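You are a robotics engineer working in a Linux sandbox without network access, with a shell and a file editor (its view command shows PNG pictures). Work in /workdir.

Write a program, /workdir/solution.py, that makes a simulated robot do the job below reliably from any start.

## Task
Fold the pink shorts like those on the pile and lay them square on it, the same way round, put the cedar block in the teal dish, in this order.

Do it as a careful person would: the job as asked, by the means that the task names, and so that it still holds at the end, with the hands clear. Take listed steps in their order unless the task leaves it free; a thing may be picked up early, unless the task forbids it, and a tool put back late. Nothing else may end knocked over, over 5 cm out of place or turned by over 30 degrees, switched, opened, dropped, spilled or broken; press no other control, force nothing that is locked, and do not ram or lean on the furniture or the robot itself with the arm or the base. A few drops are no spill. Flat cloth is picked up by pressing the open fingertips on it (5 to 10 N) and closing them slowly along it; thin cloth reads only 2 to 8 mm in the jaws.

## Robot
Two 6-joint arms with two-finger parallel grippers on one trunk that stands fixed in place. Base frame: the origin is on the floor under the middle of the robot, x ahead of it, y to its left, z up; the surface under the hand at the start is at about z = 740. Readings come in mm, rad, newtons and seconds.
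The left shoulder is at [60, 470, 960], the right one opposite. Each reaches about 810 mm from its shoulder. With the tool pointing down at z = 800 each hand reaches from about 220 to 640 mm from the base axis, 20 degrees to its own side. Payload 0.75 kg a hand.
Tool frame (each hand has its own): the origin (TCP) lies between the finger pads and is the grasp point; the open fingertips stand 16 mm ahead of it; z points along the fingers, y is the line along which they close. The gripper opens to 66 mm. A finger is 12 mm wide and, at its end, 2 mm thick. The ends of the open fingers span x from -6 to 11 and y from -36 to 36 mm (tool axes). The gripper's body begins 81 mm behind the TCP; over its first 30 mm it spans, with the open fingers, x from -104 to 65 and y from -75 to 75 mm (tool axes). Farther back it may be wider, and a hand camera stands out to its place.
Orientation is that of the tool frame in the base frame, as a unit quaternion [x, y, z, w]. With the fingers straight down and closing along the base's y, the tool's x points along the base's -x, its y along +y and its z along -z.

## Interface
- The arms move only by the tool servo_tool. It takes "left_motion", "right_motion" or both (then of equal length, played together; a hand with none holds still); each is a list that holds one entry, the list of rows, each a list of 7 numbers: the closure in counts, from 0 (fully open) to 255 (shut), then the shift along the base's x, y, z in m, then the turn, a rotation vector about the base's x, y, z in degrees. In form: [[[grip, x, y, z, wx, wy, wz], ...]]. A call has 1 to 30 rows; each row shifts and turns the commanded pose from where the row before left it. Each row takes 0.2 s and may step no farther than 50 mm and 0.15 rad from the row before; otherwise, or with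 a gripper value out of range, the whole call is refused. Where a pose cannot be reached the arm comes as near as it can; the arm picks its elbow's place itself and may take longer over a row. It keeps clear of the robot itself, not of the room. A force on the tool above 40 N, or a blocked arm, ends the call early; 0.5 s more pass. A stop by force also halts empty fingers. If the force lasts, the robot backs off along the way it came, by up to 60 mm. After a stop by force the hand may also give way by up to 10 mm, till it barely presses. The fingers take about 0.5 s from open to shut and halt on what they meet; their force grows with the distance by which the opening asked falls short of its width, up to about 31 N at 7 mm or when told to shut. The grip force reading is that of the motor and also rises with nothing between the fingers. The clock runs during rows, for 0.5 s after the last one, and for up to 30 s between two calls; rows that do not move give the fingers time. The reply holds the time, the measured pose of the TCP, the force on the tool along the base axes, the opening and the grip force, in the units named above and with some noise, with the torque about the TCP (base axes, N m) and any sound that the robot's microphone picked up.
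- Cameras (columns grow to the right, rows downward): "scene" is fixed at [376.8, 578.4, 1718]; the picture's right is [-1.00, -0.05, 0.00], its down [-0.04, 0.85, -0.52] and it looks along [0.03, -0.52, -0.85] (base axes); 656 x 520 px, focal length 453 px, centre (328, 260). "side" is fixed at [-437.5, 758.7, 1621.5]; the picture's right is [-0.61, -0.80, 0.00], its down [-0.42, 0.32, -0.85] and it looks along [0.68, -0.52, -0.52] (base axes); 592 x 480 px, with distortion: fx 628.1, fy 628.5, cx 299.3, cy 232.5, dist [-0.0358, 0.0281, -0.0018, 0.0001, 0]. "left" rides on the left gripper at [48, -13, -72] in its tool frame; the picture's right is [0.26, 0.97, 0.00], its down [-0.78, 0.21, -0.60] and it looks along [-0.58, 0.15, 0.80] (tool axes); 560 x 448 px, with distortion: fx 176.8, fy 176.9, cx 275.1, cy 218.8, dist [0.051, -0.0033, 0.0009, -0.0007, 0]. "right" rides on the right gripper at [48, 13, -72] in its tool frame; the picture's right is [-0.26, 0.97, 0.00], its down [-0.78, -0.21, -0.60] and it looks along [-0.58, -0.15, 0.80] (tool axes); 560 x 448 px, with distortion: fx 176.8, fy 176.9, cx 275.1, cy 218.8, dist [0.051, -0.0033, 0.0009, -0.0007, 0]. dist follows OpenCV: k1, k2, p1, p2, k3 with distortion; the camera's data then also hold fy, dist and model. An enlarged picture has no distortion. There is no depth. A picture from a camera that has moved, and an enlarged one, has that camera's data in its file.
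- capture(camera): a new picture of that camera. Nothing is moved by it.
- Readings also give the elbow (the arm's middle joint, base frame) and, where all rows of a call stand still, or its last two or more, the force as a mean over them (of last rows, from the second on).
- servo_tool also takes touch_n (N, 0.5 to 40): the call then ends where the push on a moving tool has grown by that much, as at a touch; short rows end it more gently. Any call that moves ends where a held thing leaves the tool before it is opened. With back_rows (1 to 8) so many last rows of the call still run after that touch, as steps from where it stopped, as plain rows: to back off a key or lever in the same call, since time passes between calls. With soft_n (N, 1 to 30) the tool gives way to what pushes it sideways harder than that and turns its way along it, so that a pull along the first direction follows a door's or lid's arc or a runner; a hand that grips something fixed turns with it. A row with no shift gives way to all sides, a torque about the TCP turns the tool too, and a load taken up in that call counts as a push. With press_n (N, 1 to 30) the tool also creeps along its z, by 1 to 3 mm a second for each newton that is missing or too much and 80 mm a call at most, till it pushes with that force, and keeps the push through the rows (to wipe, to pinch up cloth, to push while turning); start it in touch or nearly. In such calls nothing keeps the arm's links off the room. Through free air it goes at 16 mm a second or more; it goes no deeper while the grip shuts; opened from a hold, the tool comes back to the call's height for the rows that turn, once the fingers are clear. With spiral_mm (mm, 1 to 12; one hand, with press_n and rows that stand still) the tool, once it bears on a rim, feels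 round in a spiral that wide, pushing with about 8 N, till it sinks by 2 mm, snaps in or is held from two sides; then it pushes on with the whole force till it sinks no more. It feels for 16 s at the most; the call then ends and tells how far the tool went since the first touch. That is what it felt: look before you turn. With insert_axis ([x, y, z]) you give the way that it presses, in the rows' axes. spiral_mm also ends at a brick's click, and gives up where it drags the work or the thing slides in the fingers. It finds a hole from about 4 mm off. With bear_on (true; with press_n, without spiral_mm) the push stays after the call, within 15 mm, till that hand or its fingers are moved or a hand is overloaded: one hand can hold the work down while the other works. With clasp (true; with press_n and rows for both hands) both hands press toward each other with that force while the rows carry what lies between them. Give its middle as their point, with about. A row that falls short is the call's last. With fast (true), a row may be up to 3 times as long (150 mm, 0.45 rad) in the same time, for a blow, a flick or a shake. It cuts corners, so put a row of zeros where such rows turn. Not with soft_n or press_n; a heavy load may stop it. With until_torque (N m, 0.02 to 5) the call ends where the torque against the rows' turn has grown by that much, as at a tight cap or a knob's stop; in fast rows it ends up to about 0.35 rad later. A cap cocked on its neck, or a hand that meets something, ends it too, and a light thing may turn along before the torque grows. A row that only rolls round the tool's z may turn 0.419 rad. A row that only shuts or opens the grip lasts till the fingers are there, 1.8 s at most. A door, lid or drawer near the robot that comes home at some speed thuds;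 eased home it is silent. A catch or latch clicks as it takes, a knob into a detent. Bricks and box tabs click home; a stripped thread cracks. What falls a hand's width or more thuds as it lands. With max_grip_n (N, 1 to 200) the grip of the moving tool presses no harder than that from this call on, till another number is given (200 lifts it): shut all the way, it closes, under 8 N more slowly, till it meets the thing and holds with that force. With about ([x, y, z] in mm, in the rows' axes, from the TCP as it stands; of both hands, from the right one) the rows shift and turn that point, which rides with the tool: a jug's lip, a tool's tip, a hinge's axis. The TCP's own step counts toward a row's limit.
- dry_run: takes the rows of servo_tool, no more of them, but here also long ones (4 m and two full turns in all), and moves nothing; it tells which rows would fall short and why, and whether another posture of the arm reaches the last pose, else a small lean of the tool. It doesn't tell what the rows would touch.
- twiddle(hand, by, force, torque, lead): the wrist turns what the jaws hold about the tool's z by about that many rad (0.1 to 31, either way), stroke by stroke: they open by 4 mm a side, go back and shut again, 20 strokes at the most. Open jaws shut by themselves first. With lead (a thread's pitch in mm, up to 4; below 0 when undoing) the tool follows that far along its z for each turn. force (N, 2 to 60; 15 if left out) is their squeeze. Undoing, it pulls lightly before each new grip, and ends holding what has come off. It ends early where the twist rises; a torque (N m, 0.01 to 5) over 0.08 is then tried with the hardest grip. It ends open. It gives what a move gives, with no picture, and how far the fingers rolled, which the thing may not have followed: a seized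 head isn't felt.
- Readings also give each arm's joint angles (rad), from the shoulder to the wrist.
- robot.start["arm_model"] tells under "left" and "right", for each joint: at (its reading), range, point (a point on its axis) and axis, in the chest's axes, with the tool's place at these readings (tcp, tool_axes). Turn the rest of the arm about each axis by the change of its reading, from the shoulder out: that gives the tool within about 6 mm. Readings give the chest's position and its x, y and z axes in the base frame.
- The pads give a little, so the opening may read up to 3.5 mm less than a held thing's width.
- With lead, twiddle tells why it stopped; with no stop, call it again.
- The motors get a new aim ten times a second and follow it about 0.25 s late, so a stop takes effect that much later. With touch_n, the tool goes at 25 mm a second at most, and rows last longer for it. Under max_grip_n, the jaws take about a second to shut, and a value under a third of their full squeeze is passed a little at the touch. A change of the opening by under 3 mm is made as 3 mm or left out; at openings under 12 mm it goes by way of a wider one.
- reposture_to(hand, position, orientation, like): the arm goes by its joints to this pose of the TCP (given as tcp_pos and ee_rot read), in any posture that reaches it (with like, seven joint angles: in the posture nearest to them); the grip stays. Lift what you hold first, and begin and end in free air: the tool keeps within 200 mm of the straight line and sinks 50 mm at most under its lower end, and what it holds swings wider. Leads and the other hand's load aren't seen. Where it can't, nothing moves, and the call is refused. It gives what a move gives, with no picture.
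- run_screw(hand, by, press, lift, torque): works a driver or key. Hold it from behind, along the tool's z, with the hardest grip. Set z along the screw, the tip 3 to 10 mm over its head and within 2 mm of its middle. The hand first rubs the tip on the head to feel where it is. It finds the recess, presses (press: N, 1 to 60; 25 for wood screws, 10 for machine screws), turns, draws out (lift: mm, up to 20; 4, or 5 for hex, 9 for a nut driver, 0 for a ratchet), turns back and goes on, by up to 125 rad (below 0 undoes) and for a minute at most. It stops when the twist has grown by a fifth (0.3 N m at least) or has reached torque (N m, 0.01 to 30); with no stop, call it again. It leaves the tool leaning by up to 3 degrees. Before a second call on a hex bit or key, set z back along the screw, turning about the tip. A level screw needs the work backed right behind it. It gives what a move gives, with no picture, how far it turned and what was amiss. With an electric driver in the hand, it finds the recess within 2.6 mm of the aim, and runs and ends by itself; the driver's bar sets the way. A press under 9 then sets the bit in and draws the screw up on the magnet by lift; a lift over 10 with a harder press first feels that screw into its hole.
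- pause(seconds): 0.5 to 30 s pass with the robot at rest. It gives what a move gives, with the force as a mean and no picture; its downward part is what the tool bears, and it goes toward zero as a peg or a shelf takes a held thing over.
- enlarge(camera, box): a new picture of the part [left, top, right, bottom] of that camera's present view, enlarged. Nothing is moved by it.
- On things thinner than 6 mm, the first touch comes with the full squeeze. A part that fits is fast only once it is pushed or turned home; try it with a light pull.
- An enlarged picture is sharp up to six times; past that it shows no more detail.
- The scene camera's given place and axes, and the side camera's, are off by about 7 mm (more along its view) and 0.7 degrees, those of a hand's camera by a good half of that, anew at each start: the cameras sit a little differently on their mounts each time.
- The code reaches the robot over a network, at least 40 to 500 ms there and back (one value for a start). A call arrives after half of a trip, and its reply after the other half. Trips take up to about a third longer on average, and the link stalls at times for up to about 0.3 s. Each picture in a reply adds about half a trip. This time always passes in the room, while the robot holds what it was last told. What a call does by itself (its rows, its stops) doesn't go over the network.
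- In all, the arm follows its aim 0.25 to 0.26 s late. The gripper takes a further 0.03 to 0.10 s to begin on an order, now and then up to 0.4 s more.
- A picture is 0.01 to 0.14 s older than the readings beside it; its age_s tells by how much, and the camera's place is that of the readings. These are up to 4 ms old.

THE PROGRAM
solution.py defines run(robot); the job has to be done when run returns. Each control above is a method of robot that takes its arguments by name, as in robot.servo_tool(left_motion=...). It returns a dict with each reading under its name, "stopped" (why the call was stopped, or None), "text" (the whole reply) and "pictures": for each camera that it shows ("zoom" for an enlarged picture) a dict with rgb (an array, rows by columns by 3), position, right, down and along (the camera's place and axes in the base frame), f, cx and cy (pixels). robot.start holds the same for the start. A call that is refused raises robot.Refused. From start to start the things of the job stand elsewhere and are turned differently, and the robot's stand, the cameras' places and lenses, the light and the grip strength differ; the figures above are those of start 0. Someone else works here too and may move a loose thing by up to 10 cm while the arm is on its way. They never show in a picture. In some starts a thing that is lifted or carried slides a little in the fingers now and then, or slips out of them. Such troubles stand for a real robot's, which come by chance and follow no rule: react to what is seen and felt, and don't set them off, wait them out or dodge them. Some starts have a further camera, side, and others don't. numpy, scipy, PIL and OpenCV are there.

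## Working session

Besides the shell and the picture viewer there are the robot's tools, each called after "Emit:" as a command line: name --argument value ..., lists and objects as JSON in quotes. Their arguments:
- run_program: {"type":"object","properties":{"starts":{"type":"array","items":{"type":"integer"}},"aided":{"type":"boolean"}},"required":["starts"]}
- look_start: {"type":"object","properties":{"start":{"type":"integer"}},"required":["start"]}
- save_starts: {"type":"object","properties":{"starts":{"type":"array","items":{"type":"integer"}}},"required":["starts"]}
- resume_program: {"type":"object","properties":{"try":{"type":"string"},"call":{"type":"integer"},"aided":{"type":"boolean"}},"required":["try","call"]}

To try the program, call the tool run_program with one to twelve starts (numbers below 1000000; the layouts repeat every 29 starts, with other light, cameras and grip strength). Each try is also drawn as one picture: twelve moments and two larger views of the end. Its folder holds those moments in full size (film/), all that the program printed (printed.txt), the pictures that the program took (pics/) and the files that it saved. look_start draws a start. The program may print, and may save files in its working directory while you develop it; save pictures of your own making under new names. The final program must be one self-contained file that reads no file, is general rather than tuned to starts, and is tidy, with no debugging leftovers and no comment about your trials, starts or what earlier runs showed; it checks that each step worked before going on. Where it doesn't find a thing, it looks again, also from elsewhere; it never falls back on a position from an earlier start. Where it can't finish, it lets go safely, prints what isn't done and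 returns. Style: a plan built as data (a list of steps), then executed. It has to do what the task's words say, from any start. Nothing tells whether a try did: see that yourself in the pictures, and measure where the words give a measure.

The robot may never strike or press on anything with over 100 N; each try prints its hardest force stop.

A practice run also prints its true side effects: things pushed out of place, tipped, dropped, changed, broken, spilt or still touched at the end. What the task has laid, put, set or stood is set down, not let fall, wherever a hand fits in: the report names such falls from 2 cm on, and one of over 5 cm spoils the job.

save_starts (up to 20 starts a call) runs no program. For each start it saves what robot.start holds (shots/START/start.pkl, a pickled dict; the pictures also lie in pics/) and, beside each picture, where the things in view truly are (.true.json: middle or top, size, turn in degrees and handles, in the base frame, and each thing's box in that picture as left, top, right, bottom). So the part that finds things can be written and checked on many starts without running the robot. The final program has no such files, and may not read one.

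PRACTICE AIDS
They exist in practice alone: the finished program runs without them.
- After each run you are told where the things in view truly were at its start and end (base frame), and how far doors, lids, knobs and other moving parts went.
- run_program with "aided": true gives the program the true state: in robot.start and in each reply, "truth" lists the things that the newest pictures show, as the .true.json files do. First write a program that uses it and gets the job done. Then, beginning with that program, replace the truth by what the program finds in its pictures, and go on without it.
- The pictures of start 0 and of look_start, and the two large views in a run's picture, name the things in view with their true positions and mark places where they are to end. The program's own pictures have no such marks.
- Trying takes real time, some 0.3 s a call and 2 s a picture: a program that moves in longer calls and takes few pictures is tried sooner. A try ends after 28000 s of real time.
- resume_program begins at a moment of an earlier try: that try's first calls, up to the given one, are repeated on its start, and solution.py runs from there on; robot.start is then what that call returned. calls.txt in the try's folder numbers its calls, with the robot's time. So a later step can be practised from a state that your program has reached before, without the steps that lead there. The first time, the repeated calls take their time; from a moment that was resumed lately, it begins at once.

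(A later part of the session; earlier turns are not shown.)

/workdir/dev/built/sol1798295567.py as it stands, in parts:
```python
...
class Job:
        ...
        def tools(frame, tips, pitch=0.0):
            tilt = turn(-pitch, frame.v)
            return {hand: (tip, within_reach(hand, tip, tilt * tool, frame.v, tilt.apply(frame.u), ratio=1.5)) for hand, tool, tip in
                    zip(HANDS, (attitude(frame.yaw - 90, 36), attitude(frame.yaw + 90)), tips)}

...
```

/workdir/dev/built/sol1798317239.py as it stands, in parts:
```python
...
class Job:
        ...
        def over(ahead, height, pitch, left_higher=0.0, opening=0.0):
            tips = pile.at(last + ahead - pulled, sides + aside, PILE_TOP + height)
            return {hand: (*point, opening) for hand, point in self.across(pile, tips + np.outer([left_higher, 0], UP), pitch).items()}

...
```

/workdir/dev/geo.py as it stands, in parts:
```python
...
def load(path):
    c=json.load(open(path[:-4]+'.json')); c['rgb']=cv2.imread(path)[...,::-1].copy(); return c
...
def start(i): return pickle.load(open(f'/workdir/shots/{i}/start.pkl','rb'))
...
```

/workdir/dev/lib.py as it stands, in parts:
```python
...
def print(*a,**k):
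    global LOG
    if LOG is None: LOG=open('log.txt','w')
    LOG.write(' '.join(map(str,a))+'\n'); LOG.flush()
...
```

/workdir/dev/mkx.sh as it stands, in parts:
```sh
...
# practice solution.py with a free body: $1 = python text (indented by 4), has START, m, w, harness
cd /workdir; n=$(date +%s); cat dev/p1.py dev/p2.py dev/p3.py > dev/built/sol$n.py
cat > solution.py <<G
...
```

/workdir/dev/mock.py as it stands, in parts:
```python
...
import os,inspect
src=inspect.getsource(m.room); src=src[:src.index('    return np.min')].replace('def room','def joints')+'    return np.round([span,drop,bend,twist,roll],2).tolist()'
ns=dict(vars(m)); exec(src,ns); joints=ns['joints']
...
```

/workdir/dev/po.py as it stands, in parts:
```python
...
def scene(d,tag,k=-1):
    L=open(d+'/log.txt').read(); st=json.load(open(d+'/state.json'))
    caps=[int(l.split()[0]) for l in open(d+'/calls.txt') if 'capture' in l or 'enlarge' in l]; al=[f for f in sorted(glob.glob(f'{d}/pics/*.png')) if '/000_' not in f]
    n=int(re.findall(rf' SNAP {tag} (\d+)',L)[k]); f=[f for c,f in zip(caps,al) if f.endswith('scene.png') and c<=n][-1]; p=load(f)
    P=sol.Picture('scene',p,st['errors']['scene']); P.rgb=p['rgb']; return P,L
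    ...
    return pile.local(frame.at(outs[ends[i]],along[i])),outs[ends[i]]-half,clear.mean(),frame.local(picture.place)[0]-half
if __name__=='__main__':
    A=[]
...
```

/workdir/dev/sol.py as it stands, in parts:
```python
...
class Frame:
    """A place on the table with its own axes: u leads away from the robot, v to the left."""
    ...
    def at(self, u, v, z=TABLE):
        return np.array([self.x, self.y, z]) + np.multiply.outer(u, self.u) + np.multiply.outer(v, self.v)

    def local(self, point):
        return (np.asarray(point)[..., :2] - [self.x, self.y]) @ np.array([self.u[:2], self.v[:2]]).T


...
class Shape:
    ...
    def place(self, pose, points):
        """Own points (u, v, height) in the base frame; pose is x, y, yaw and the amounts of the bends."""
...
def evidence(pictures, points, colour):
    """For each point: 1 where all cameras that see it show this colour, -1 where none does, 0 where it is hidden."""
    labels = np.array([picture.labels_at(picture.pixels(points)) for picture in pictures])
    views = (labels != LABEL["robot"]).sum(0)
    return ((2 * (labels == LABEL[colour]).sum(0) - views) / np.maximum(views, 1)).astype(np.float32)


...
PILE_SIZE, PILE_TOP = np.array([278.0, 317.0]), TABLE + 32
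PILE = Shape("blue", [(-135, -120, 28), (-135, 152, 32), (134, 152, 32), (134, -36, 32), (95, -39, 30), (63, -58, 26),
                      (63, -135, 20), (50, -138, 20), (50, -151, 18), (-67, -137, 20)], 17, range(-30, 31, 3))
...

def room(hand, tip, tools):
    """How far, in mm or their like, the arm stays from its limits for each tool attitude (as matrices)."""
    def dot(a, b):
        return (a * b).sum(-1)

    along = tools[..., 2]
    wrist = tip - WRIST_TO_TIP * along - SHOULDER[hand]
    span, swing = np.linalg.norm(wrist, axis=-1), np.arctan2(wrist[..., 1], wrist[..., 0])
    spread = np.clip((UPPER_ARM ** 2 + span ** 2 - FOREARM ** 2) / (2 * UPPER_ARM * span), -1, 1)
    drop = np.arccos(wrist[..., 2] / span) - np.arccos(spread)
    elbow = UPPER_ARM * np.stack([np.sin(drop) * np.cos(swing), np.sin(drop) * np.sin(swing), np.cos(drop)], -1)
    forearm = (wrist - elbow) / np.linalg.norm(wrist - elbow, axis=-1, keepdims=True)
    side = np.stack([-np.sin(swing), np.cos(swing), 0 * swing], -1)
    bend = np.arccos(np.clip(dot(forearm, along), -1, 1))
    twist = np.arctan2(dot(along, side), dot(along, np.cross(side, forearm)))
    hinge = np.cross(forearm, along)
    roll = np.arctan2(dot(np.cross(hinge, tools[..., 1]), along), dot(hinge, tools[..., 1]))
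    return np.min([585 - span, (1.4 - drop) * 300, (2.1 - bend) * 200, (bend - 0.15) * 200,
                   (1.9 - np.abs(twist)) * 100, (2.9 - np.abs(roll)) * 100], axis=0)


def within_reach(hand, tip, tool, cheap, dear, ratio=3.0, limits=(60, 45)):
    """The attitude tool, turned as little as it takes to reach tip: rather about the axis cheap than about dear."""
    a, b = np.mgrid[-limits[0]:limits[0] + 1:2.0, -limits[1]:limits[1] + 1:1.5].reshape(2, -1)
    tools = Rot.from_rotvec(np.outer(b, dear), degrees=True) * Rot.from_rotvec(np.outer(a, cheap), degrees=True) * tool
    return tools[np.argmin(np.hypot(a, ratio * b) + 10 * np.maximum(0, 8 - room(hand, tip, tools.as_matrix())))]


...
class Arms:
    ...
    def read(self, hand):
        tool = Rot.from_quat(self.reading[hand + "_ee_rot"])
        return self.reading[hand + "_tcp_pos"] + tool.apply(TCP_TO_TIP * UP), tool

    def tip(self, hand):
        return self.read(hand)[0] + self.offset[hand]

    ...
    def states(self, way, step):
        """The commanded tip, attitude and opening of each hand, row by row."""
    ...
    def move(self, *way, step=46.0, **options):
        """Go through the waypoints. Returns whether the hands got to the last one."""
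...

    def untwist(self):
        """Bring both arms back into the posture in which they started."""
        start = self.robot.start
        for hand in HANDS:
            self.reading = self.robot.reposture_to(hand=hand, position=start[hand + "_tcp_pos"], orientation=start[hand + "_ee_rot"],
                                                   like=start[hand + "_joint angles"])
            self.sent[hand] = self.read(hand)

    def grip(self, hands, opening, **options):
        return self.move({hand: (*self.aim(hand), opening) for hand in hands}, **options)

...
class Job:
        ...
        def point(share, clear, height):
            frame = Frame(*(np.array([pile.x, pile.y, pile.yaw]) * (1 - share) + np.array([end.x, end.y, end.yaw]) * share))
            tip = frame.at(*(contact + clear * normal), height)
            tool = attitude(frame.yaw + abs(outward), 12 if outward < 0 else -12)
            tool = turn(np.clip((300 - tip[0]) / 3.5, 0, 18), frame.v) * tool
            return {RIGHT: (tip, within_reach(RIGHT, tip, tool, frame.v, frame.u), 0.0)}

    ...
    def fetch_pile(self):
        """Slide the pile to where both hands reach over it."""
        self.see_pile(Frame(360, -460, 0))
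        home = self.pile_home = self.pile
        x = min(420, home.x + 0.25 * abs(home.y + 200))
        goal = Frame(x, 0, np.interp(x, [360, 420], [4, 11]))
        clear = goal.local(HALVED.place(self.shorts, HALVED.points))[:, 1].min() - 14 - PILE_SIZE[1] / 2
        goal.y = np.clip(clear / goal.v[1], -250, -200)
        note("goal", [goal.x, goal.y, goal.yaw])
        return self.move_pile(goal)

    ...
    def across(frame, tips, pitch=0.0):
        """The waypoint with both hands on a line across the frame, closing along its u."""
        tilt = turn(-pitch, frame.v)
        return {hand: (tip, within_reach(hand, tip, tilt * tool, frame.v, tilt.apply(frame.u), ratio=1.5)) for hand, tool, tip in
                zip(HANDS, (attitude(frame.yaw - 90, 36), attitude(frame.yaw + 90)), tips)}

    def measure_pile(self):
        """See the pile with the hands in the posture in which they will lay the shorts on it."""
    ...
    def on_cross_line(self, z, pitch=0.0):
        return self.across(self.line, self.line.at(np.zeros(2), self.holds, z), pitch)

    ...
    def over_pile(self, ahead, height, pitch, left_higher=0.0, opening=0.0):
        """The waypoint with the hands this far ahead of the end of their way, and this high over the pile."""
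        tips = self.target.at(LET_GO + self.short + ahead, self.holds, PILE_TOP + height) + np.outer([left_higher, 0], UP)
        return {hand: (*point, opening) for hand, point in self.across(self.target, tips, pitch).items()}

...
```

View /workdir/dev/v.png

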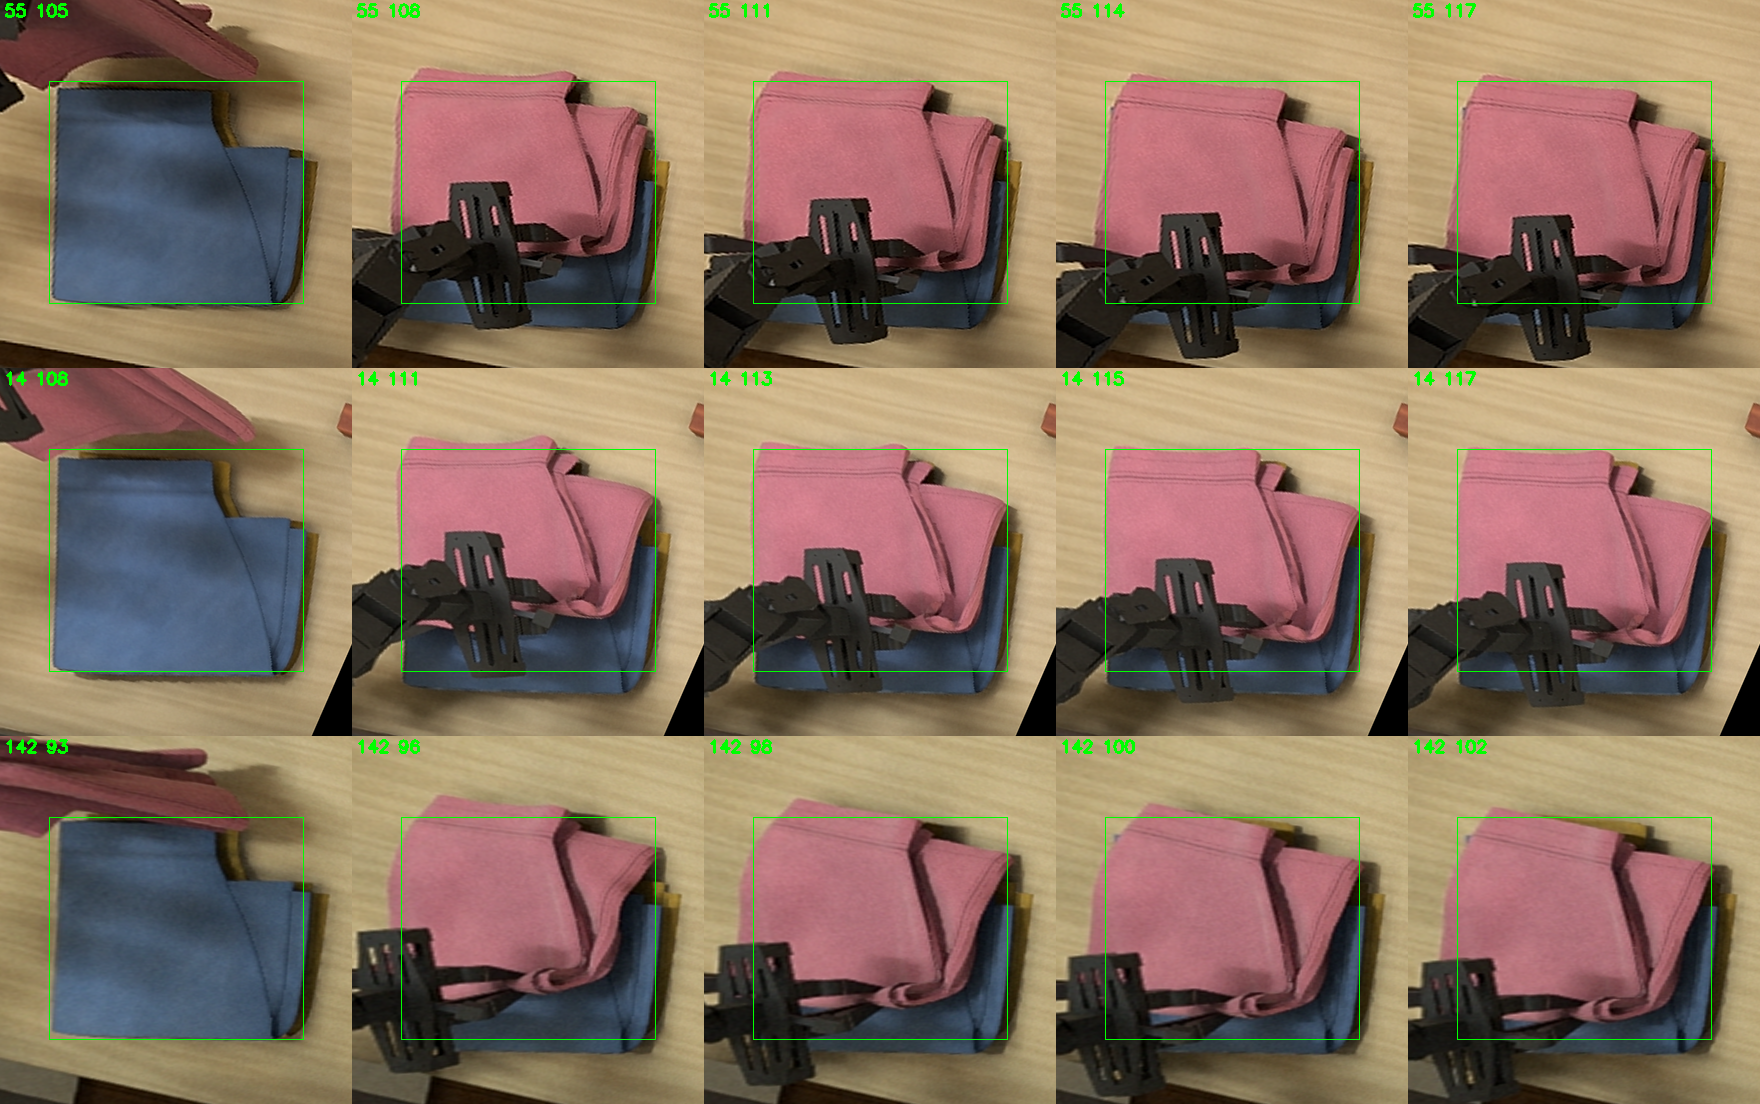

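```bash
cd /workdir; sed -n 88,96p runs/038_start6/calls.txt | cut -c1-200; grep "raise_across:\|take_across:" runs/038_start6/log.txt | cut -c1-200; cat > dev/lj.py <<'E'
"""lj.py x y yaw: the left arm's joints along the way over the pile"""
import sys; sys.path.insert(0,'/workdir/dev')
import numpy as np, geo, sol as m, inspect
src=inspect.getsource(m.room); src=src[:src.index('    return np.min')].replace('def room','def joints')+'    return np.round([span,drop,bend,twist,roll],2).tolist()'
ns=dict(vars(m)); exec(src,ns); joints=ns['joints']
class R: start=geo.start(0)
def path(x,y,yaw,line=(415,228,0)):
    j=m.Job(R); j.line=m.Frame(*line); j.holds=np.array([-62.,-215]); w=[j.on_cross_line(800),j.on_cross_line(1090-m.RIDGE,25)]
    j.target=m.Frame(x,y,yaw); j.short=m.STANDOFF; j.holds=j.holds+152; w+=[j.over_pile(*p) for p in m.LAYING]
    j.arms.sent={h:w[0][h][:2] for h in m.HANDS}
    return [s for s in j.arms.states(w[1:],35)]
if __name__=='__main__':
    for s in path(*map(float,sys.argv[1:4])):
        t,q,_=s['left']; print(t.round(),q.apply([0,0,1]).round(2),joints('left',t,q.as_matrix()))
E
python3 dev/lj.py 413 -234 4 | sed -n '6,30p'; python3 -c "
from PIL import Image
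im=Image.open('runs/038_start92/film.png'); print(im.size); w,h=im.size; im.crop((0,int(h*0.58),w,h)).save('dev/v.png')"
```

```text
88 115.3 s servo_tool
89 115.4 s capture
90 115.5 s capture
91 118.0 s servo_tool
92 120.1 s servo_tool
93 120.2 s capture
94 120.3 s capture
95 123.4 s servo_tool
96 123.5 s capture
88 take_across:830 t=115.3 l[403,138,779] e[4,2,-6] F[10,-5,-9] w=7.0 g=20.3 M[0.03,-0.15,0.21] a[0.4,0.1,0.5] tilt=-0.1 r[383,-12,769] e[0,-5,-16] F[3,3,-7] w=7.5 g=18.2 M[0.17,-0.17,0.1] a[-1.5,0.9,
91 raise_across:846 t=118.0 l[405,137,1032] e[5,1,-14] F[2,0,-8] w=7.0 g=20.3 M[-0.17,-0.08,0.15] a[1.0,1.5,0.3] tilt=23.4 r[386,-1,1026] e[2,6,-20] F[3,6,-5] w=7.3 g=17.6 M[0.29,0.04,0.13] a[-1.6,1.1
[415. 166. 984.] [ 0.26 -0.59 -0.77] [395.92, 0.22, 0.7, -0.62, 1.52]
[ 415.  166. 1015.] [ 0.3  -0.59 -0.75] [403.32, 0.17, 0.72, -0.55, 1.46]
[ 415.  166. 1046.] [ 0.34 -0.59 -0.73] [412.45, 0.13, 0.74, -0.48, 1.41]
[ 426.  136. 1047.] [ 0.39 -0.6  -0.7 ] [421.3, 0.18, 0.64, -0.44, 1.37]
[ 437.  106. 1047.] [ 0.44 -0.61 -0.66] [431.86, 0.24, 0.54, -0.39, 1.33]
[ 448.   75. 1048.] [ 0.48 -0.63 -0.62] [444.13, 0.31, 0.45, -0.32, 1.27]
[ 460.   45. 1048.] [ 0.52 -0.64 -0.57] [458.11, 0.39, 0.37, -0.23, 1.19]
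[ 471.   15. 1049.] [ 0.56 -0.65 -0.52] [473.78, 0.47, 0.31, -0.09, 1.08]
[ 482.  -15. 1050.] [ 0.59 -0.66 -0.47] [491.12, 0.55, 0.26, 0.08, 0.93]
[ 493.  -45. 1050.] [ 0.62 -0.67 -0.42] [510.07, 0.65, 0.22, 0.3, 0.75]
[ 504.  -75. 1051.] [ 0.65 -0.67 -0.36] [530.6, 0.75, 0.21, 0.52, 0.56]
[ 515. -106. 1051.] [ 0.67 -0.68 -0.3 ] [552.66, 0.87, 0.22, 0.69, 0.43]
[ 526. -136. 1052.] [ 0.68 -0.69 -0.24] [576.17, 1.01, 0.25, 0.75, 0.42]
[ 539. -135. 1034.] [ 0.71 -0.67 -0.2 ] [575.33, 1.05, 0.21, 1.15, 0.06]
[ 551. -134. 1017.] [ 0.74 -0.66 -0.15] [576.27, 1.1, 0.22, 1.59, -0.33]
[ 549. -134.  997.] [ 0.73 -0.66 -0.21] [575.92, 1.11, 0.21, 1.37, -0.15]
[ 546. -134.  977.] [ 0.71 -0.65 -0.27] [576.28, 1.13, 0.22, 1.13, 0.04]
[ 525. -136.  958.] [ 0.69 -0.63 -0.36] [571.01, 1.1, 0.27, 0.94, 0.15]
[ 503. -137.  940.] [ 0.66 -0.62 -0.44] [567.4, 1.09, 0.32, 0.78, 0.23]
[ 482. -139.  922.] [ 0.62 -0.6  -0.51] [565.23, 1.08, 0.38, 0.64, 0.3]
[ 460. -140.  903.] [ 0.57 -0.57 -0.59] [564.31, 1.08, 0.44, 0.51, 0.34]
[ 439. -142.  884.] [ 0.52 -0.55 -0.65] [564.43, 1.09, 0.5, 0.4, 0.37]
[ 415. -144.  865.] [ 0.45 -0.56 -0.7 ] [559.26, 1.08, 0.5, 0.31, 0.38]
[ 392. -145.  845.] [ 0.39 -0.56 -0.73] [554.61, 1.08, 0.49, 0.2, 0.4]
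[ 369. -147.  826.] [ 0.32 -0.57 -0.76] [550.51, 1.09, 0.48, 0.09, 0.43]
(1280, 1000)
```

View /workdir/dev/v.png

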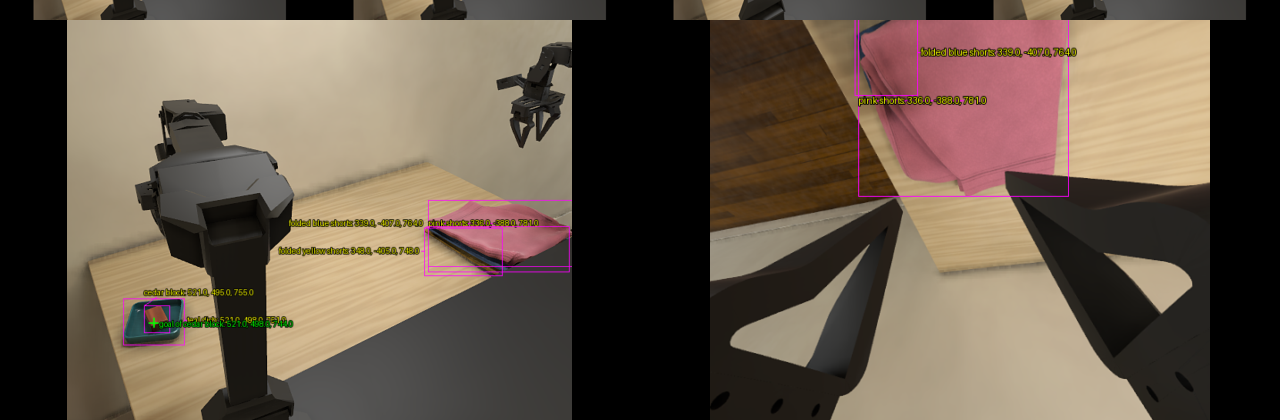

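```bash
cd /workdir; cat > dev/lj2.py <<'E'
from lj import *
import glob,re,json
for d in sorted(sum([glob.glob(f'/workdir/runs/{r}_start*') for r in sys.argv[1:]],[])):
    L=open(d+'/log.txt').read(); x=re.findall(r'STEP measure_pile.*?FIND PILE (\S+) [^\n]*? l(\[[^]]*\])off',L,re.S)
    if not x or 'hang2' not in L: continue
    e=np.array(json.load(open(d+'/state.json'))['errors']['left'])+json.loads(x[-1][1]); K=m.Rot.from_rotvec(e[:3],degrees=True).inv(); P=path(*json.loads(x[-1][0]))
    A=np.array([joints('left',s['left'][0]-e[3:]*[1,1,0],(K*s['left'][1]).as_matrix()) for s in P]); B=np.array([joints('left',s['left'][0],s['left'][1].as_matrix()) for s in P])
    print(d.split('start')[1],x[-1][0],e[:3].round(0),'bend',B[:,2].min(),'->',A[:,2].min(),'twist',A[:,3].max(),np.abs(np.diff(A[:,3])).max().round(2),'span',A[:,0].max(),'OUT' if re.search(r'lay_on_pile:.*left hand out',L) else '')
E
cd dev; python3 lj2.py 037 038
```

```text
100 [361.5,-218.4,4.9] [-2.  0.  1.] bend 0.36 -> 0.44 twist 0.61 0.15 span 586.69 OUT
106 [412.2,-221.0,8.5] [-0.  3.  1.] bend 0.39 -> 0.35 twist 0.74 0.19 span 576.56 
108 [395.5,-195.0,3.0] [ 2.  2. -0.] bend 0.33 -> 0.28 twist 0.57 0.2 span 581.1 
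131 [411.2,-249.2,9.8] [1. 2. 1.] bend 0.25 -> 0.23 twist 1.12 0.26 span 582.32 
132 [418.5,-224.4,10.6] [ 1.  2. -1.] bend 0.39 -> 0.35 twist 0.89 0.23 span 577.06 
136 [368.7,-239.1,9.0] [-3.  4.  3.] bend 0.46 -> 0.44 twist 0.77 0.15 span 572.84 OUT
142 [417.0,-191.0,10.6] [ 1.  1. -1.] bend 0.36 -> 0.34 twist 0.76 0.17 span 577.72 
145 [357.5,-190.0,0.8] [-0. -2. -1.] bend 0.27 -> 0.32 twist 0.49 0.18 span 581.45 OUT
58 [339.7,-185.7,6.3] [-1. -2. -1.] bend 0.26 -> 0.31 twist 0.77 0.2 span 561.08 OUT
63 [358.2,-219.8,1.7] [ 1. -0.  0.] bend 0.35 -> 0.33 twist 0.56 0.18 span 575.12 OUT
74 [410.8,-211.9,12.6] [ 2.  2. -1.] bend 0.43 -> 0.39 twist 0.83 0.2 span 576.69 OUT
78 [366.7,-233.5,7.5] [-3.  4.  4.] bend 0.42 -> 0.47 twist 0.69 0.14 span 581.69 OUT
12 [417.2,-197.7,10.2] [ 0. -2. -1.] bend 0.38 -> 0.39 twist 0.61 0.16 span 579.98 
129 [359.4,-226.3,5.7] [-1.  2.  0.] bend 0.39 -> 0.41 twist 0.71 0.15 span 578.93 
14 [415.8,-198.3,10.2] [ 1. -0.  0.] bend 0.38 -> 0.37 twist 0.64 0.17 span 577.75 
161 [412.2,-213.4,9.3] [ 2.  2. -1.] bend 0.42 -> 0.37 twist 0.79 0.2 span 576.5 
165 [360.3,-218.2,2.2] [-4.  4.  2.] bend 0.35 -> 0.44 twist 0.64 0.14 span 577.91 
2 [369.1,-198.7,9.7] [ 2. -0. -3.] bend 0.33 -> 0.3 twist 0.89 0.18 span 572.94 
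44 [412.2,-244.1,8.6] [1. 3. 1.] bend 0.25 -> 0.21 twist 1.3 0.32 span 579.85 
55 [419.1,-201.1,9.2] [ 1.  1. -1.] bend 0.39 -> 0.36 twist 0.69 0.17 span 575.26 
6 [414.4,-232.3,5.7] [4. 2. 2.] bend 0.21 -> 0.11 twist 1.4 0.43 span 574.2 OUT
87 [354.4,-202.4,0.4] [-2. -1. -1.] bend 0.3 -> 0.36 twist 0.48 0.16 span 583.08 
9 [385.9,-207.6,11.0] [-3.  2.  3.] bend 0.38 -> 0.47 twist 0.71 0.14 span 585.39 
92 [351.1,-234.8,0.8] [ 1. -0.  0.] bend 0.39 -> 0.37 twist 0.54 0.16 span 577.41 
```

```bash
cd /workdir; python3 - <<'E'
s=open('dev/p2.py').read()
s=s.replace('''def room(hand, tip, tools):
    """How far, in mm or their like, the arm stays from its limits for each tool attitude (as matrices)."""''','''def room(hand, tip, tools, least_bend=0.15):
    """How far, in mm or their like, the arm stays from its limits for each tool attitude (as matrices).

    A wrist that is bent less than least_bend (rad) may flip over.
    """''')
s=s.replace("(bend - 0.15) * 200","(bend - least_bend) * 200")
s=s.replace("ratio=3.0, limits=(60, 45)):","ratio=3.0, limits=(60, 45), least_bend=0.15):")
s=s.replace("    return tools[np.argmin(np.hypot(a, ratio * b) + 10 * np.maximum(0, 8 - room(hand, tip, tools.as_matrix())))]",
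"    lack = np.maximum(0, 8 - room(hand, tip, tools.as_matrix(), least_bend))\n    return tools[np.argmin(np.hypot(a, ratio * b) + 10 * lack)]")
a=s.index("    def untwist(self)"); b=s.index("    def grip(self")
s=s[:a]+'''    def travel(self, point):
        """Go to a waypoint in free air; a wound-up arm that can't is first brought back into its starting posture."""
        start = self.robot.start
        if self.move(point):
            return True
        for hand in point:
            if np.linalg.norm(self.tip(hand) - point[hand][0]) > 35:
                self.reading = self.robot.reposture_to(hand=hand, position=start[hand + "_tcp_pos"],
                                                       orientation=start[hand + "_ee_rot"], like=start[hand + "_joint angles"])
                self.sent[hand] = self.read(hand)
        return self.move(point)

'''+s[b:]
open('dev/p2.py','w').write(s)
s=open('dev/p3.py').read()
s=s.replace("tilt.apply(frame.u), ratio=1.5))","tilt.apply(frame.u), ratio=1.5, least_bend=0.27))")
s=s.replace("x = min(420, home.x + 0.25 * abs(home.y + 200))","x = min(392, home.x + 0.25 * abs(home.y + 200))").replace("np.interp(x, [360, 420], [4, 11])","np.interp(x, [358, 392], [4, 10])")
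open('dev/p3.py','w').write(s)
E
grep -n "HOME\|untwist" dev/p3.py; cat dev/p1.py dev/p2.py dev/p3.py > dev/sol.py; cd dev; python3 - <<'E'
from lj import *
for p in((414,-232,5.7),(412,-249,9.8),(392,-250,10),(400,-268,6),(392,-200,10),(375,-250,3),(355,-235,0),(340,-186,6),(405,-180,14)):
    P=path(*p)
    for h in m.HANDS:
        B=np.array([joints(h,s[h][0],s[h][1].as_matrix()) for s in P]); print(p,h,'span',B[:,0].max(),'bend',B[:,2].min(),'twist',B[:,3].min(),B[:,3].max(),'tilt',max(round(abs(np.degrees(np.arcsin(s[h][1].apply([0,1,0])[2])))) for s in P))
E
```

```text
23:HOME = {LEFT: (np.array([340.0, 420.0, 1020.0]), attitude(), OPEN),
145:        arms.move(arms.lifted([LEFT], 100 * UP), {LEFT: HOME[LEFT]})
188:        if not self.arms.move(HOME, OUT_OF_VIEW):
191:        self.arms.move(HOME)
415:        self.arms.move({LEFT: HOME[LEFT], RIGHT: (np.array([pile.x - 45, pile.y + 10, 1100.0]), attitude(4, -3), OPEN)})
524:            arms.move({other: HOME[other] for other in HANDS if other != hand})
559:        return arms.move(HOME)
571:        ("find the halved shorts", job.see_halved, [job.arms.untwist]),
(414, -232, 5.7) left span 576.8 bend 0.28 twist -0.94 1.51 tilt 75
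(414, -232, 5.7) right span 574.08 bend 0.39 twist -0.72 -0.1 tilt 45
(412, -249, 9.8) left span 577.07 bend 0.26 twist -0.94 1.51 tilt 70
(412, -249, 9.8) right span 574.08 bend 0.32 twist -0.59 -0.1 tilt 45
(392, -250, 10) left span 576.9 bend 0.34 twist -0.94 0.95 tilt 61
(392, -250, 10) right span 574.08 bend 0.31 twist -0.65 -0.1 tilt 45
(400, -268, 6) left span 585.61 bend 0.16 twist -0.94 1.87 tilt 74
(400, -268, 6) right span 574.08 bend 0.32 twist -0.69 -0.1 tilt 45
(392, -200, 10) left span 576.98 bend 0.36 twist -0.94 0.74 tilt 47
(392, -200, 10) right span 574.08 bend 0.4 twist -0.73 -0.1 tilt 45
(375, -250, 3) left span 576.38 bend 0.27 twist -0.94 1.33 tilt 71
(375, -250, 3) right span 574.08 bend 0.4 twist -0.84 -0.1 tilt 45
(355, -235, 0) left span 575.66 bend 0.35 twist -0.94 0.5 tilt 57
(355, -235, 0) right span 574.08 bend 0.47 twist -0.9 -0.1 tilt 45
(340, -186, 6) left span 552.41 bend 0.31 twist -0.94 0.88 tilt 45
(340, -186, 6) right span 574.08 bend 0.5 twist -0.88 -0.1 tilt 45
(405, -180, 14) left span 569.28 bend 0.34 twist -0.94 0.84 tilt 45
(405, -180, 14) right span 574.08 bend 0.39 twist -0.63 -0.1 tilt 45
```

```bash
cd /workdir; cat > dev/bd.py <<'E'
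from po import *
A=[]
for d in sorted(sum([glob.glob(f'/workdir/runs/{r}_start*') for r in sys.argv[1:]],[])):
    L=open(d+'/log.txt').read()
    if 'SNAP laid2' not in L: continue
    pile=Frame(*json.loads(re.findall(r'STEP measure_pile.*?FIND PILE (\S+)',L,re.S)[-1])); p0=json.loads(re.findall(r'RESULT hang2 .* pile (\S+) (\S+)',L)[0][0]); o=[]
    for k,m in enumerate(re.findall(r'RESULT laid2 .* pile (\S+) (\S+)',L)):
        P,_=scene(d,'laid2',k); frame=Frame(pile.x,pile.y,pile.yaw+180); cam=frame.local(P.place)[0]-135
        z=PILE_TOP+np.interp(cam,(-60,60),(-2,-15)); outs,strips=np.arange(-30,60),np.arange(-140,111,3)
        seen=evidence([P],frame.at(*np.meshgrid(135+outs,strips),z),'blue'); ends=outs[seen.cumsum(1).argmax(1)]; good=seen.cumsum(1).max(1)>12
        e=np.sort(ends[good]); o.append(f"true {p0[0]-json.loads(m[0])[0]} n{good.sum()} "+(f"{e[-5]} {np.median(e):.0f}" if len(e)>=5 else '-'))
    print(d.split('start')[1],round(cam),*o,sep=' | ')
E
cd dev; python3 bd.py 032 033 037 038
```

```text
101 | 71 | true 2 n29 1 1
104 | -87 | true 5 n8 5 6
107 | -420 | true 1 n25 -2 -4
111 | -86 | true 2 n30 0 0
114 | -256 | true 4 n0 -
117 | -109 | true 1 n1 -
21 | 160 | true 2 n62 0 -2
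36 | -295 | true 1 n0 -
83 | -211 | true 1 n5 -18 -14
93 | 42 | true 3 n5 2 3
96 | 556 | true 3 n54 -5 -7
11 | 33 | true 2 n12 -1 -2
16 | -126 | true 3 n3 -
29 | 57 | true 1 n25 3 2
34 | 76 | true 2 n6 1 2
38 | -188 | true 1 n27 0 -6
40 | -271 | true 1 n1 -
42 | -437 | true 1 n0 -
45 | 27 | true 0 n46 0 -1
62 | -128 | true 2 n2 -
65 | -195 | true 1 n6 -1 -0
100 | -112 | true 1 n0 -
106 | -315 | true 5 n14 -3 -5
108 | 51 | true 3 n21 9 8
131 | 299 | true 2 n63 -2 -3
132 | -228 | true 1 n0 -
136 | -411 | true 2 n21 -6 -8
142 | -143 | true 19 n45 18 17
145 | -102 | true 2 n14 1 0
58 | 143 | true 0 n0 -
63 | 350 | true 1 n36 0 -1
74 | -227 | true 2 n5 -16 -16
78 | -366 | true 1 n28 -6 -7
12 | 131 | true 2 n38 4 3 | true 3 n20 5 5
129 | 387 | true 1 n73 -7 -8 | true 3 n70 -5 -7 | true 4 n76 -4 -6
14 | 128 | true 3 n51 2 1 | true 25 n66 25 23
161 | -208 | true 4 n4 - | true 7 n18 5 5
165 | -346 | true 2 n18 -5 -6 | true 5 n12 -2 -3
2 | 371 | true 4 n80 -7 -8 | true 5 n84 -5 -6
44 | 295 | true 3 n66 0 -4 | true 6 n66 3 0
55 | -41 | true 28 n38 29 28 | true 30 n51 31 29
6 | 351 | true 0 n0 - | true 1 n0 - | true 1 n22 1 1
87 | -285 | true 1 n1 - | true 3 n8 0 0
9 | -163 | true 0 n8 -4 -4 | true 1 n8 -2 -2
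92 | 462 | true 1 n61 -10 -13 | true 4 n59 -11 -13
```

```bash
cd /workdir; cat > dev/wd.py <<'E'
import sys,glob,re,json,numpy as np
sys.path.insert(0,'/workdir/dev'); import sol
A=[];N=[]
for d in sorted(sum([glob.glob(f'/workdir/runs/{r}_start*') for r in sys.argv[1:]],[])):
    L=open(d+'/log.txt').read()
    if 'SNAP laid2' not in L or 'loosen:' in L: continue
    T=L[L.index('STEP take_across'):]; S=lambda t:np.array((lambda m:json.loads(m[1])+[json.loads(m[2])])(re.search(rf'SNAP {t} \d+ (\S+) (\S+)',T)),float)
    tip=lambda h,t:np.array(json.loads(re.findall(rf' {h}(\[\S+\]) e',T[:T.index('SNAP '+t)])[-1]),float)
    pose=json.loads(re.findall(r'FIND HALVED (\S+)',L)[-1]); F=sol.Frame(*pose[:3]); P,Q,H=S('pressed'),S('shut'),S('hang2'); p,q=F.local(P),F.local(Q)
    l,r=F.local(tip('l','shut')),F.local(tip('r','shut'))
    m=re.findall(r'RESULT end \S+ (\S+) (\S+) C(\S+) pile',L)[-1]; E=np.vstack([np.array(json.loads(m[0]))[:,:2],json.loads(m[2])]); seen=np.array(re.search(r'beyond \[([^]]*)\]',L)[1].split(),float)
    w=re.findall(r' w=(\S+)',re.findall(r'take_across:.*',T)[0])
    A.append([np.ptp(E[:,1])-317,seen[1]+seen[3],np.ptp(E[:,0])-278,seen[0]+seen[2],p[4,0]-l[0],p[2:4,0].mean()-r[0],r[0]-p[:2,0].mean(),l[0]-r[0],p[4,0]-q[4,0],(p-q)[2:4,0].mean(),(q-p)[:2,0].mean(),np.linalg.norm(H[4]-tip('l','hang2')),p[4,1]-l[1],l[1]-r[1],p[4,1]-p[:2,1].min(),pose[3],pose[4],p[4,0],*map(float,w)]); N.append(d.split('/')[-1].replace('_start','/'))
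A=np.array(A); np.save('/workdir/dev/wd.npy',A); names='W Wseen Len Lseen Sl Wr rH lr gS gW gH hangS Sv lrv wid b0 b1 Su wl wr'.split(); print(' '*8,*[f'{n:>5}' for n in names])
for i in np.argsort(A[:,0]): print(f'{N[i]:8}',*[f'{x:5.0f}' for x in A[i]])
print('sd      ',*[f'{x:5.1f}' for x in A.std(0)]); print('corr    ',*[f'{x:5.2f}' for x in np.corrcoef(A.T)[0]])
E
python3 dev/wd.py 032 033 037 038 | sed 's/  */ /g'
```

```text
 W Wseen Len Lseen Sl Wr rH lr gS gW gH hangS Sv lrv wid b0 b1 Su wl wr
037/142 -25 11 5 -2 243 248 211 10 10 30 15 248 55 123 255 -53 -16 -13 8 9
038/12 -25 -16 -6 0 245 247 204 14 12 23 24 238 71 129 285 -28 -25 -7 7 8
038/55 -22 -14 1 1 238 254 216 11 4 28 33 239 61 158 289 -6 7 -10 7 7
037/108 -20 -20 3 15 243 267 185 8 1 15 29 262 69 138 295 -7 -27 -12 7 8
038/14 -19 -8 -9 -2 239 228 212 4 6 19 33 237 72 135 296 -27 -16 -16 8 8
038/2 -19 -21 -26 -2 234 237 212 15 12 20 24 242 73 129 286 -20 -26 -14 6 7
032/104 -17 -2 0 -2 249 222 196 3 9 19 36 242 77 148 300 -1 -18 -2 8 7
032/21 -17 -18 -30 -17 216 241 224 13 -1 23 31 231 78 133 299 -18 -27 -26 7 8
037/132 -17 -11 -12 -2 236 258 212 7 15 22 30 247 83 152 310 -5 -14 -13 7 7
038/161 -17 -9 -36 -9 236 225 215 7 5 13 19 248 77 154 309 -6 -9 -18 9 7
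032/111 -15 5 -12 -6 239 260 208 8 12 26 38 239 72 146 296 -17 -13 -9 7 6
033/62 -15 -11 -10 -4 234 220 212 9 21 17 34 233 63 152 288 -6 -14 -18 7 8
032/101 -13 -7 -14 -2 249 212 210 10 13 14 36 238 69 152 291 -10 -1 5 7 8
038/6 -12 -11 1 3 227 248 158 6 13 19 24 238 79 147 312 11 -23 -16 7 8
038/87 -12 -7 -8 6 248 238 204 13 8 8 25 240 71 143 284 -13 -9 -2 7 8
038/92 -11 -7 -10 -3 237 219 207 9 12 11 23 238 84 150 308 6 -7 -7 7 10
032/83 -9 3 -15 -7 221 229 216 4 8 13 30 234 86 149 318 5 -28 -28 7 8
033/11 -7 -4 -13 -5 243 215 213 7 22 15 23 229 64 150 300 -10 -11 -10 7 8
037/145 -7 1 -5 3 246 237 201 13 17 18 34 233 62 137 294 -16 -25 -5 6 9
033/29 -6 -8 2 13 249 233 201 14 15 8 21 238 72 139 283 -9 -20 0 7 7
032/114 -5 -2 22 14 249 235 196 14 5 18 41 261 70 155 296 2 -7 5 6 7
033/38 -2 -5 -22 -14 241 226 208 8 25 20 32 224 74 148 308 -5 -14 -12 8 6
037/74 0 8 13 9 224 227 220 12 1 20 38 245 88 138 310 -10 -19 -24 7 6
032/93 0 -3 7 14 233 256 202 11 13 20 44 237 76 148 297 -2 -13 -11 6 6
033/45 1 5 -16 -1 240 227 213 11 5 16 35 245 67 134 295 -32 -17 -13 7 7
032/36 1 17 -4 2 236 253 216 12 23 27 38 209 63 170 320 -1 13 -13 10 8
032/96 2 -11 -11 -10 239 215 204 12 7 13 26 235 70 145 304 2 -15 -8 8 8
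037/63 2 -4 -17 -2 242 236 214 8 16 16 27 241 71 153 295 -2 -8 -8 7 7
033/40 3 1 -15 -7 238 253 209 7 21 23 32 217 76 154 307 1 -15 -12 7 6
033/34 3 1 -5 3 250 237 202 12 9 18 34 243 70 146 293 -10 -14 -3 6 8
033/16 4 9 -7 5 242 238 207 10 15 16 36 248 75 144 299 -16 -10 -10 8 7
032/117 5 1 -14 -5 245 232 201 11 24 21 30 229 66 144 289 -3 -14 -1 7 7
037/136 6 4 0 0 234 214 216 2 12 15 34 228 76 152 302 13 -12 -11 7 8
037/58 10 -1 0 10 246 238 200 21 18 8 16 235 74 131 289 -15 -20 -2 9 8
038/9 12 10 -21 -10 251 228 200 2 30 10 29 226 62 158 286 2 -13 -1 6 7
037/106 12 20 -8 -10 230 233 218 13 17 21 27 236 76 146 284 -21 3 -19 7 8
037/100 13 0 -11 -11 231 252 218 10 20 27 34 220 74 147 307 -3 -18 -17 7 10
037/131 13 19 -28 -9 215 249 168 3 7 20 19 240 80 140 331 -9 -34 -41 7 9
033/65 13 12 -16 -15 227 250 211 11 24 23 31 211 71 152 309 -9 0 -25 7 8
038/165 16 20 -7 -8 236 247 210 -4 28 25 38 218 66 161 317 18 -15 -13 7 7
038/129 17 4 2 6 241 241 207 11 15 16 42 230 84 148 310 -5 -12 -10 7 7
033/42 17 10 -13 5 238 220 198 8 14 15 32 224 85 135 320 -11 -38 -16 7 7
037/78 23 35 -14 -10 231 211 214 3 22 16 27 216 65 155 310 10 -13 -20 9 8
038/44 26 26 0 2 229 208 197 6 14 17 31 229 85 141 327 -3 -31 -23 7 8
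032/107 42 22 -8 -7 220 218 210 6 19 13 43 213 67 161 318 22 -18 -28 7 7
sd 14.9 12.5 10.9 7.8 9.0 14.8 12.0 4.3 7.3 5.3 7.0 11.6 7.5 9.6 13.8 13.2 9.9 9.1 0.8 0.8
corr 1.00 0.77 -0.01 -0.15 -0.29 -0.29 -0.02 -0.23 0.49 -0.18 0.28 -0.60 0.13 0.32 0.51 0.48 -0.07 -0.30 0.03 -0.14
```

```bash
cd /workdir; cat > dev/wd2.py <<'E'
import numpy as np,sys,glob,re,json,itertools
sys.path.insert(0,'/workdir/dev'); import sol
A=np.load('/workdir/dev/wd.npy'); names='W Wseen Len Lseen Sl Wr rH lr gS gW gH hangS Sv lrv wid b0 b1 Su wl wr'.split(); D=dict(zip(names,A.T)); X=[]
for d in sorted(sum([glob.glob(f'/workdir/runs/{r}_start*') for r in ('032','033','037','038')],[])):
    L=open(d+'/log.txt').read()
    if 'SNAP laid2' not in L or 'loosen:' in L: continue
    pose=json.loads(re.findall(r'FIND HALVED (\S+)',L)[-1]); F=sol.Frame(*pose[:3]); fe=F.local(sol.HALVED.place(pose,[(0,0,0),(sol.CROSS,-17,0)]))[:,1]
    T=L[L.index('STEP take_across'):]; m=re.search(r'SNAP pressed \d+ (\S+) (\S+)',T); p=F.local(np.array(json.loads(m[1])+[json.loads(m[2])],float))
    X.append([np.clip((fe.max()-18)/8,-4,1),fe.max(),fe[1],pose[2],pose[5],pose[6],p[4,1],p[:2,1].min(),p[2:4,1].mean(),int(d.split('/')[-1][:3])>32])
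D.update(zip('slant fe fe1 yaw b2 b3 trueSv trueHv trueWv late'.split(),np.array(X).T)); D['ang']=np.degrees(D['lr']/D['lrv'])
y=(D['W']+D['Wseen'])/2; print('y',y.mean().round(1),y.std().round(1))
for k in 'slant fe fe1 yaw b2 b3 trueSv trueHv trueWv ang'.split(): print(k,D[k].mean().round(1),D[k].std().round(1),np.corrcoef(y,D[k])[0,1].round(2),end=' | ')
def fit(ks):
    M=np.c_[np.ones(len(y)),np.array([D[k] for k in ks]).T]; c=np.linalg.lstsq(M,y,rcond=None)[0]; h=np.einsum('ij,ji->i',M,np.linalg.pinv(M)); return ((y-M@c)/(1-h)).std().round(1),ks,c.round(2).tolist()
print()
for pool in('slant fe fe1 b0 b1 yaw b2 b3 ang lrv late','ang gS gW gH hangS trueSv trueHv trueWv Su wid lrv'):
    for n in(1,2,3,4): print(*min(fit(k) for k in itertools.combinations(pool.split(),n)))
E
python3 dev/wd2.py
```

```text
Traceback (most recent call last):
  File "/workdir/dev/wd2.py", line 9, in <module>
    X.append([np.clip((fe.max()-18)/8,-4,1),fe.max(),fe[1],pose[2],pose[5],pose[6],p[4,1],p[:2,1].min(),p[2:4,1].mean(),int(d.split('/')[-1][:3])>32])
                                                                           ~~~~^^^
IndexError: list index out of range
```

```bash
cd /workdir; grep -h "FIND HALVED" runs/032_start1*/log.txt runs/033_start1*/log.txt runs/038_start1[24]/log.txt | cut -c1-100 | awk 'NR%2==0'; sed -i 's/pose\[5\],pose\[6\]/*(pose+[0])[5:7]/' dev/wd2.py; python3 dev/wd2.py; diff <(grep -n "slant\|self.holds = np.array" dev/p3_032.py | cut -d: -f2-) <(grep -n "slant\|self.holds = np.array" dev/p3_033.py| cut -d: -f2-); grep -n "slant" dev/p3_033.py
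```

```text
 FIND HALVED [664.3,244.6,0.0,-10.3,-0.8,0.5]  0.9 0.89
 FIND HALVED [669.9,142.2,-11.1,-0.7,-18.5,-7.9]  0.8 0.69
 FIND HALVED [697.7,224.8,-3.2,22.5,-17.8,29.1]  0.87 0.83
 FIND HALVED [674.0,240.1,-5.5,-16.8,-12.7,-13.0]  0.83 0.77
 FIND HALVED [665.8,209.6,-7.9,1.7,-7.0,-11.0]  0.86 0.73
 FIND HALVED [682.0,202.7,-7.4,-2.6,-14.5,-5.3]  0.89 0.61
 FIND HALVED [680.6,241.8,-0.3,-9.9,-10.8,-16.1,-0.6]  0.92 0.96
 FIND HALVED [687.6,220.3,-6.5,-15.6,-10.2,-31.3,-6.7]  0.9 0.87
 FIND HALVED [671.2,246.2,-5.2,-28.1,-24.6,-25.5,2.2]  0.88 0.72
 FIND HALVED [690.6,248.8,-4.2,-27.4,-15.8,-31.7,0.8]  0.9 0.87
y -0.3 12.9
slant -2.8 1.1 0.41 | fe -7.0 13.0 0.38 | fe1 -28.2 8.5 0.27 | yaw -5.0 2.9 0.1 | b2 -20.8 17.2 0.03 | b3 -1.0 8.6 -0.15 | trueSv -13.3 10.4 0.26 | trueHv -313.8 10.3 -0.39 | trueWv -173.9 18.5 0.27 | ang 3.6 1.8 -0.33 | 
12.4 ('slant',) [12.89, 4.67]
12.5 ('fe', 'b0') [2.57, 6.68, -6.23]
12.6 ('fe', 'b0', 'late') [-0.05, 6.89, -6.41, 3.74]
12.8 ('fe', 'b0', 'ang', 'late') [2.93, 5.45, -5.06, -0.88, 3.23]
11.0 ('hangS',) [152.08, -0.65]
10.5 ('gS', 'wid') [-134.57, 0.79, 0.41]
10.2 ('gS', 'trueWv', 'Su') [11.43, 0.92, 0.18, -0.6]
10.1 ('gS', 'gW', 'gH', 'Su') [-26.34, 0.94, -0.67, 0.54, -0.69]
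1c1,3
<         self.holds = np.array([self.fold_edge[1] - T["inset"], -240.0])
---
>         slant = np.clip((self.fold_edge.max() - 18) / 8, -4, 1)     # swings the hem out to the pile's width
>         self.line = Frame(*shorts.at(CROSS, 0)[:2], shorts.yaw + slant)
>         self.holds = np.array([self.fold_edge[1] - 54, -240.0])
296:        slant = np.clip((self.fold_edge.max() - 18) / 8, -4, 1)     # swings the hem out to the pile's width
297:        self.line = Frame(*shorts.at(CROSS, 0)[:2], shorts.yaw + slant)
```

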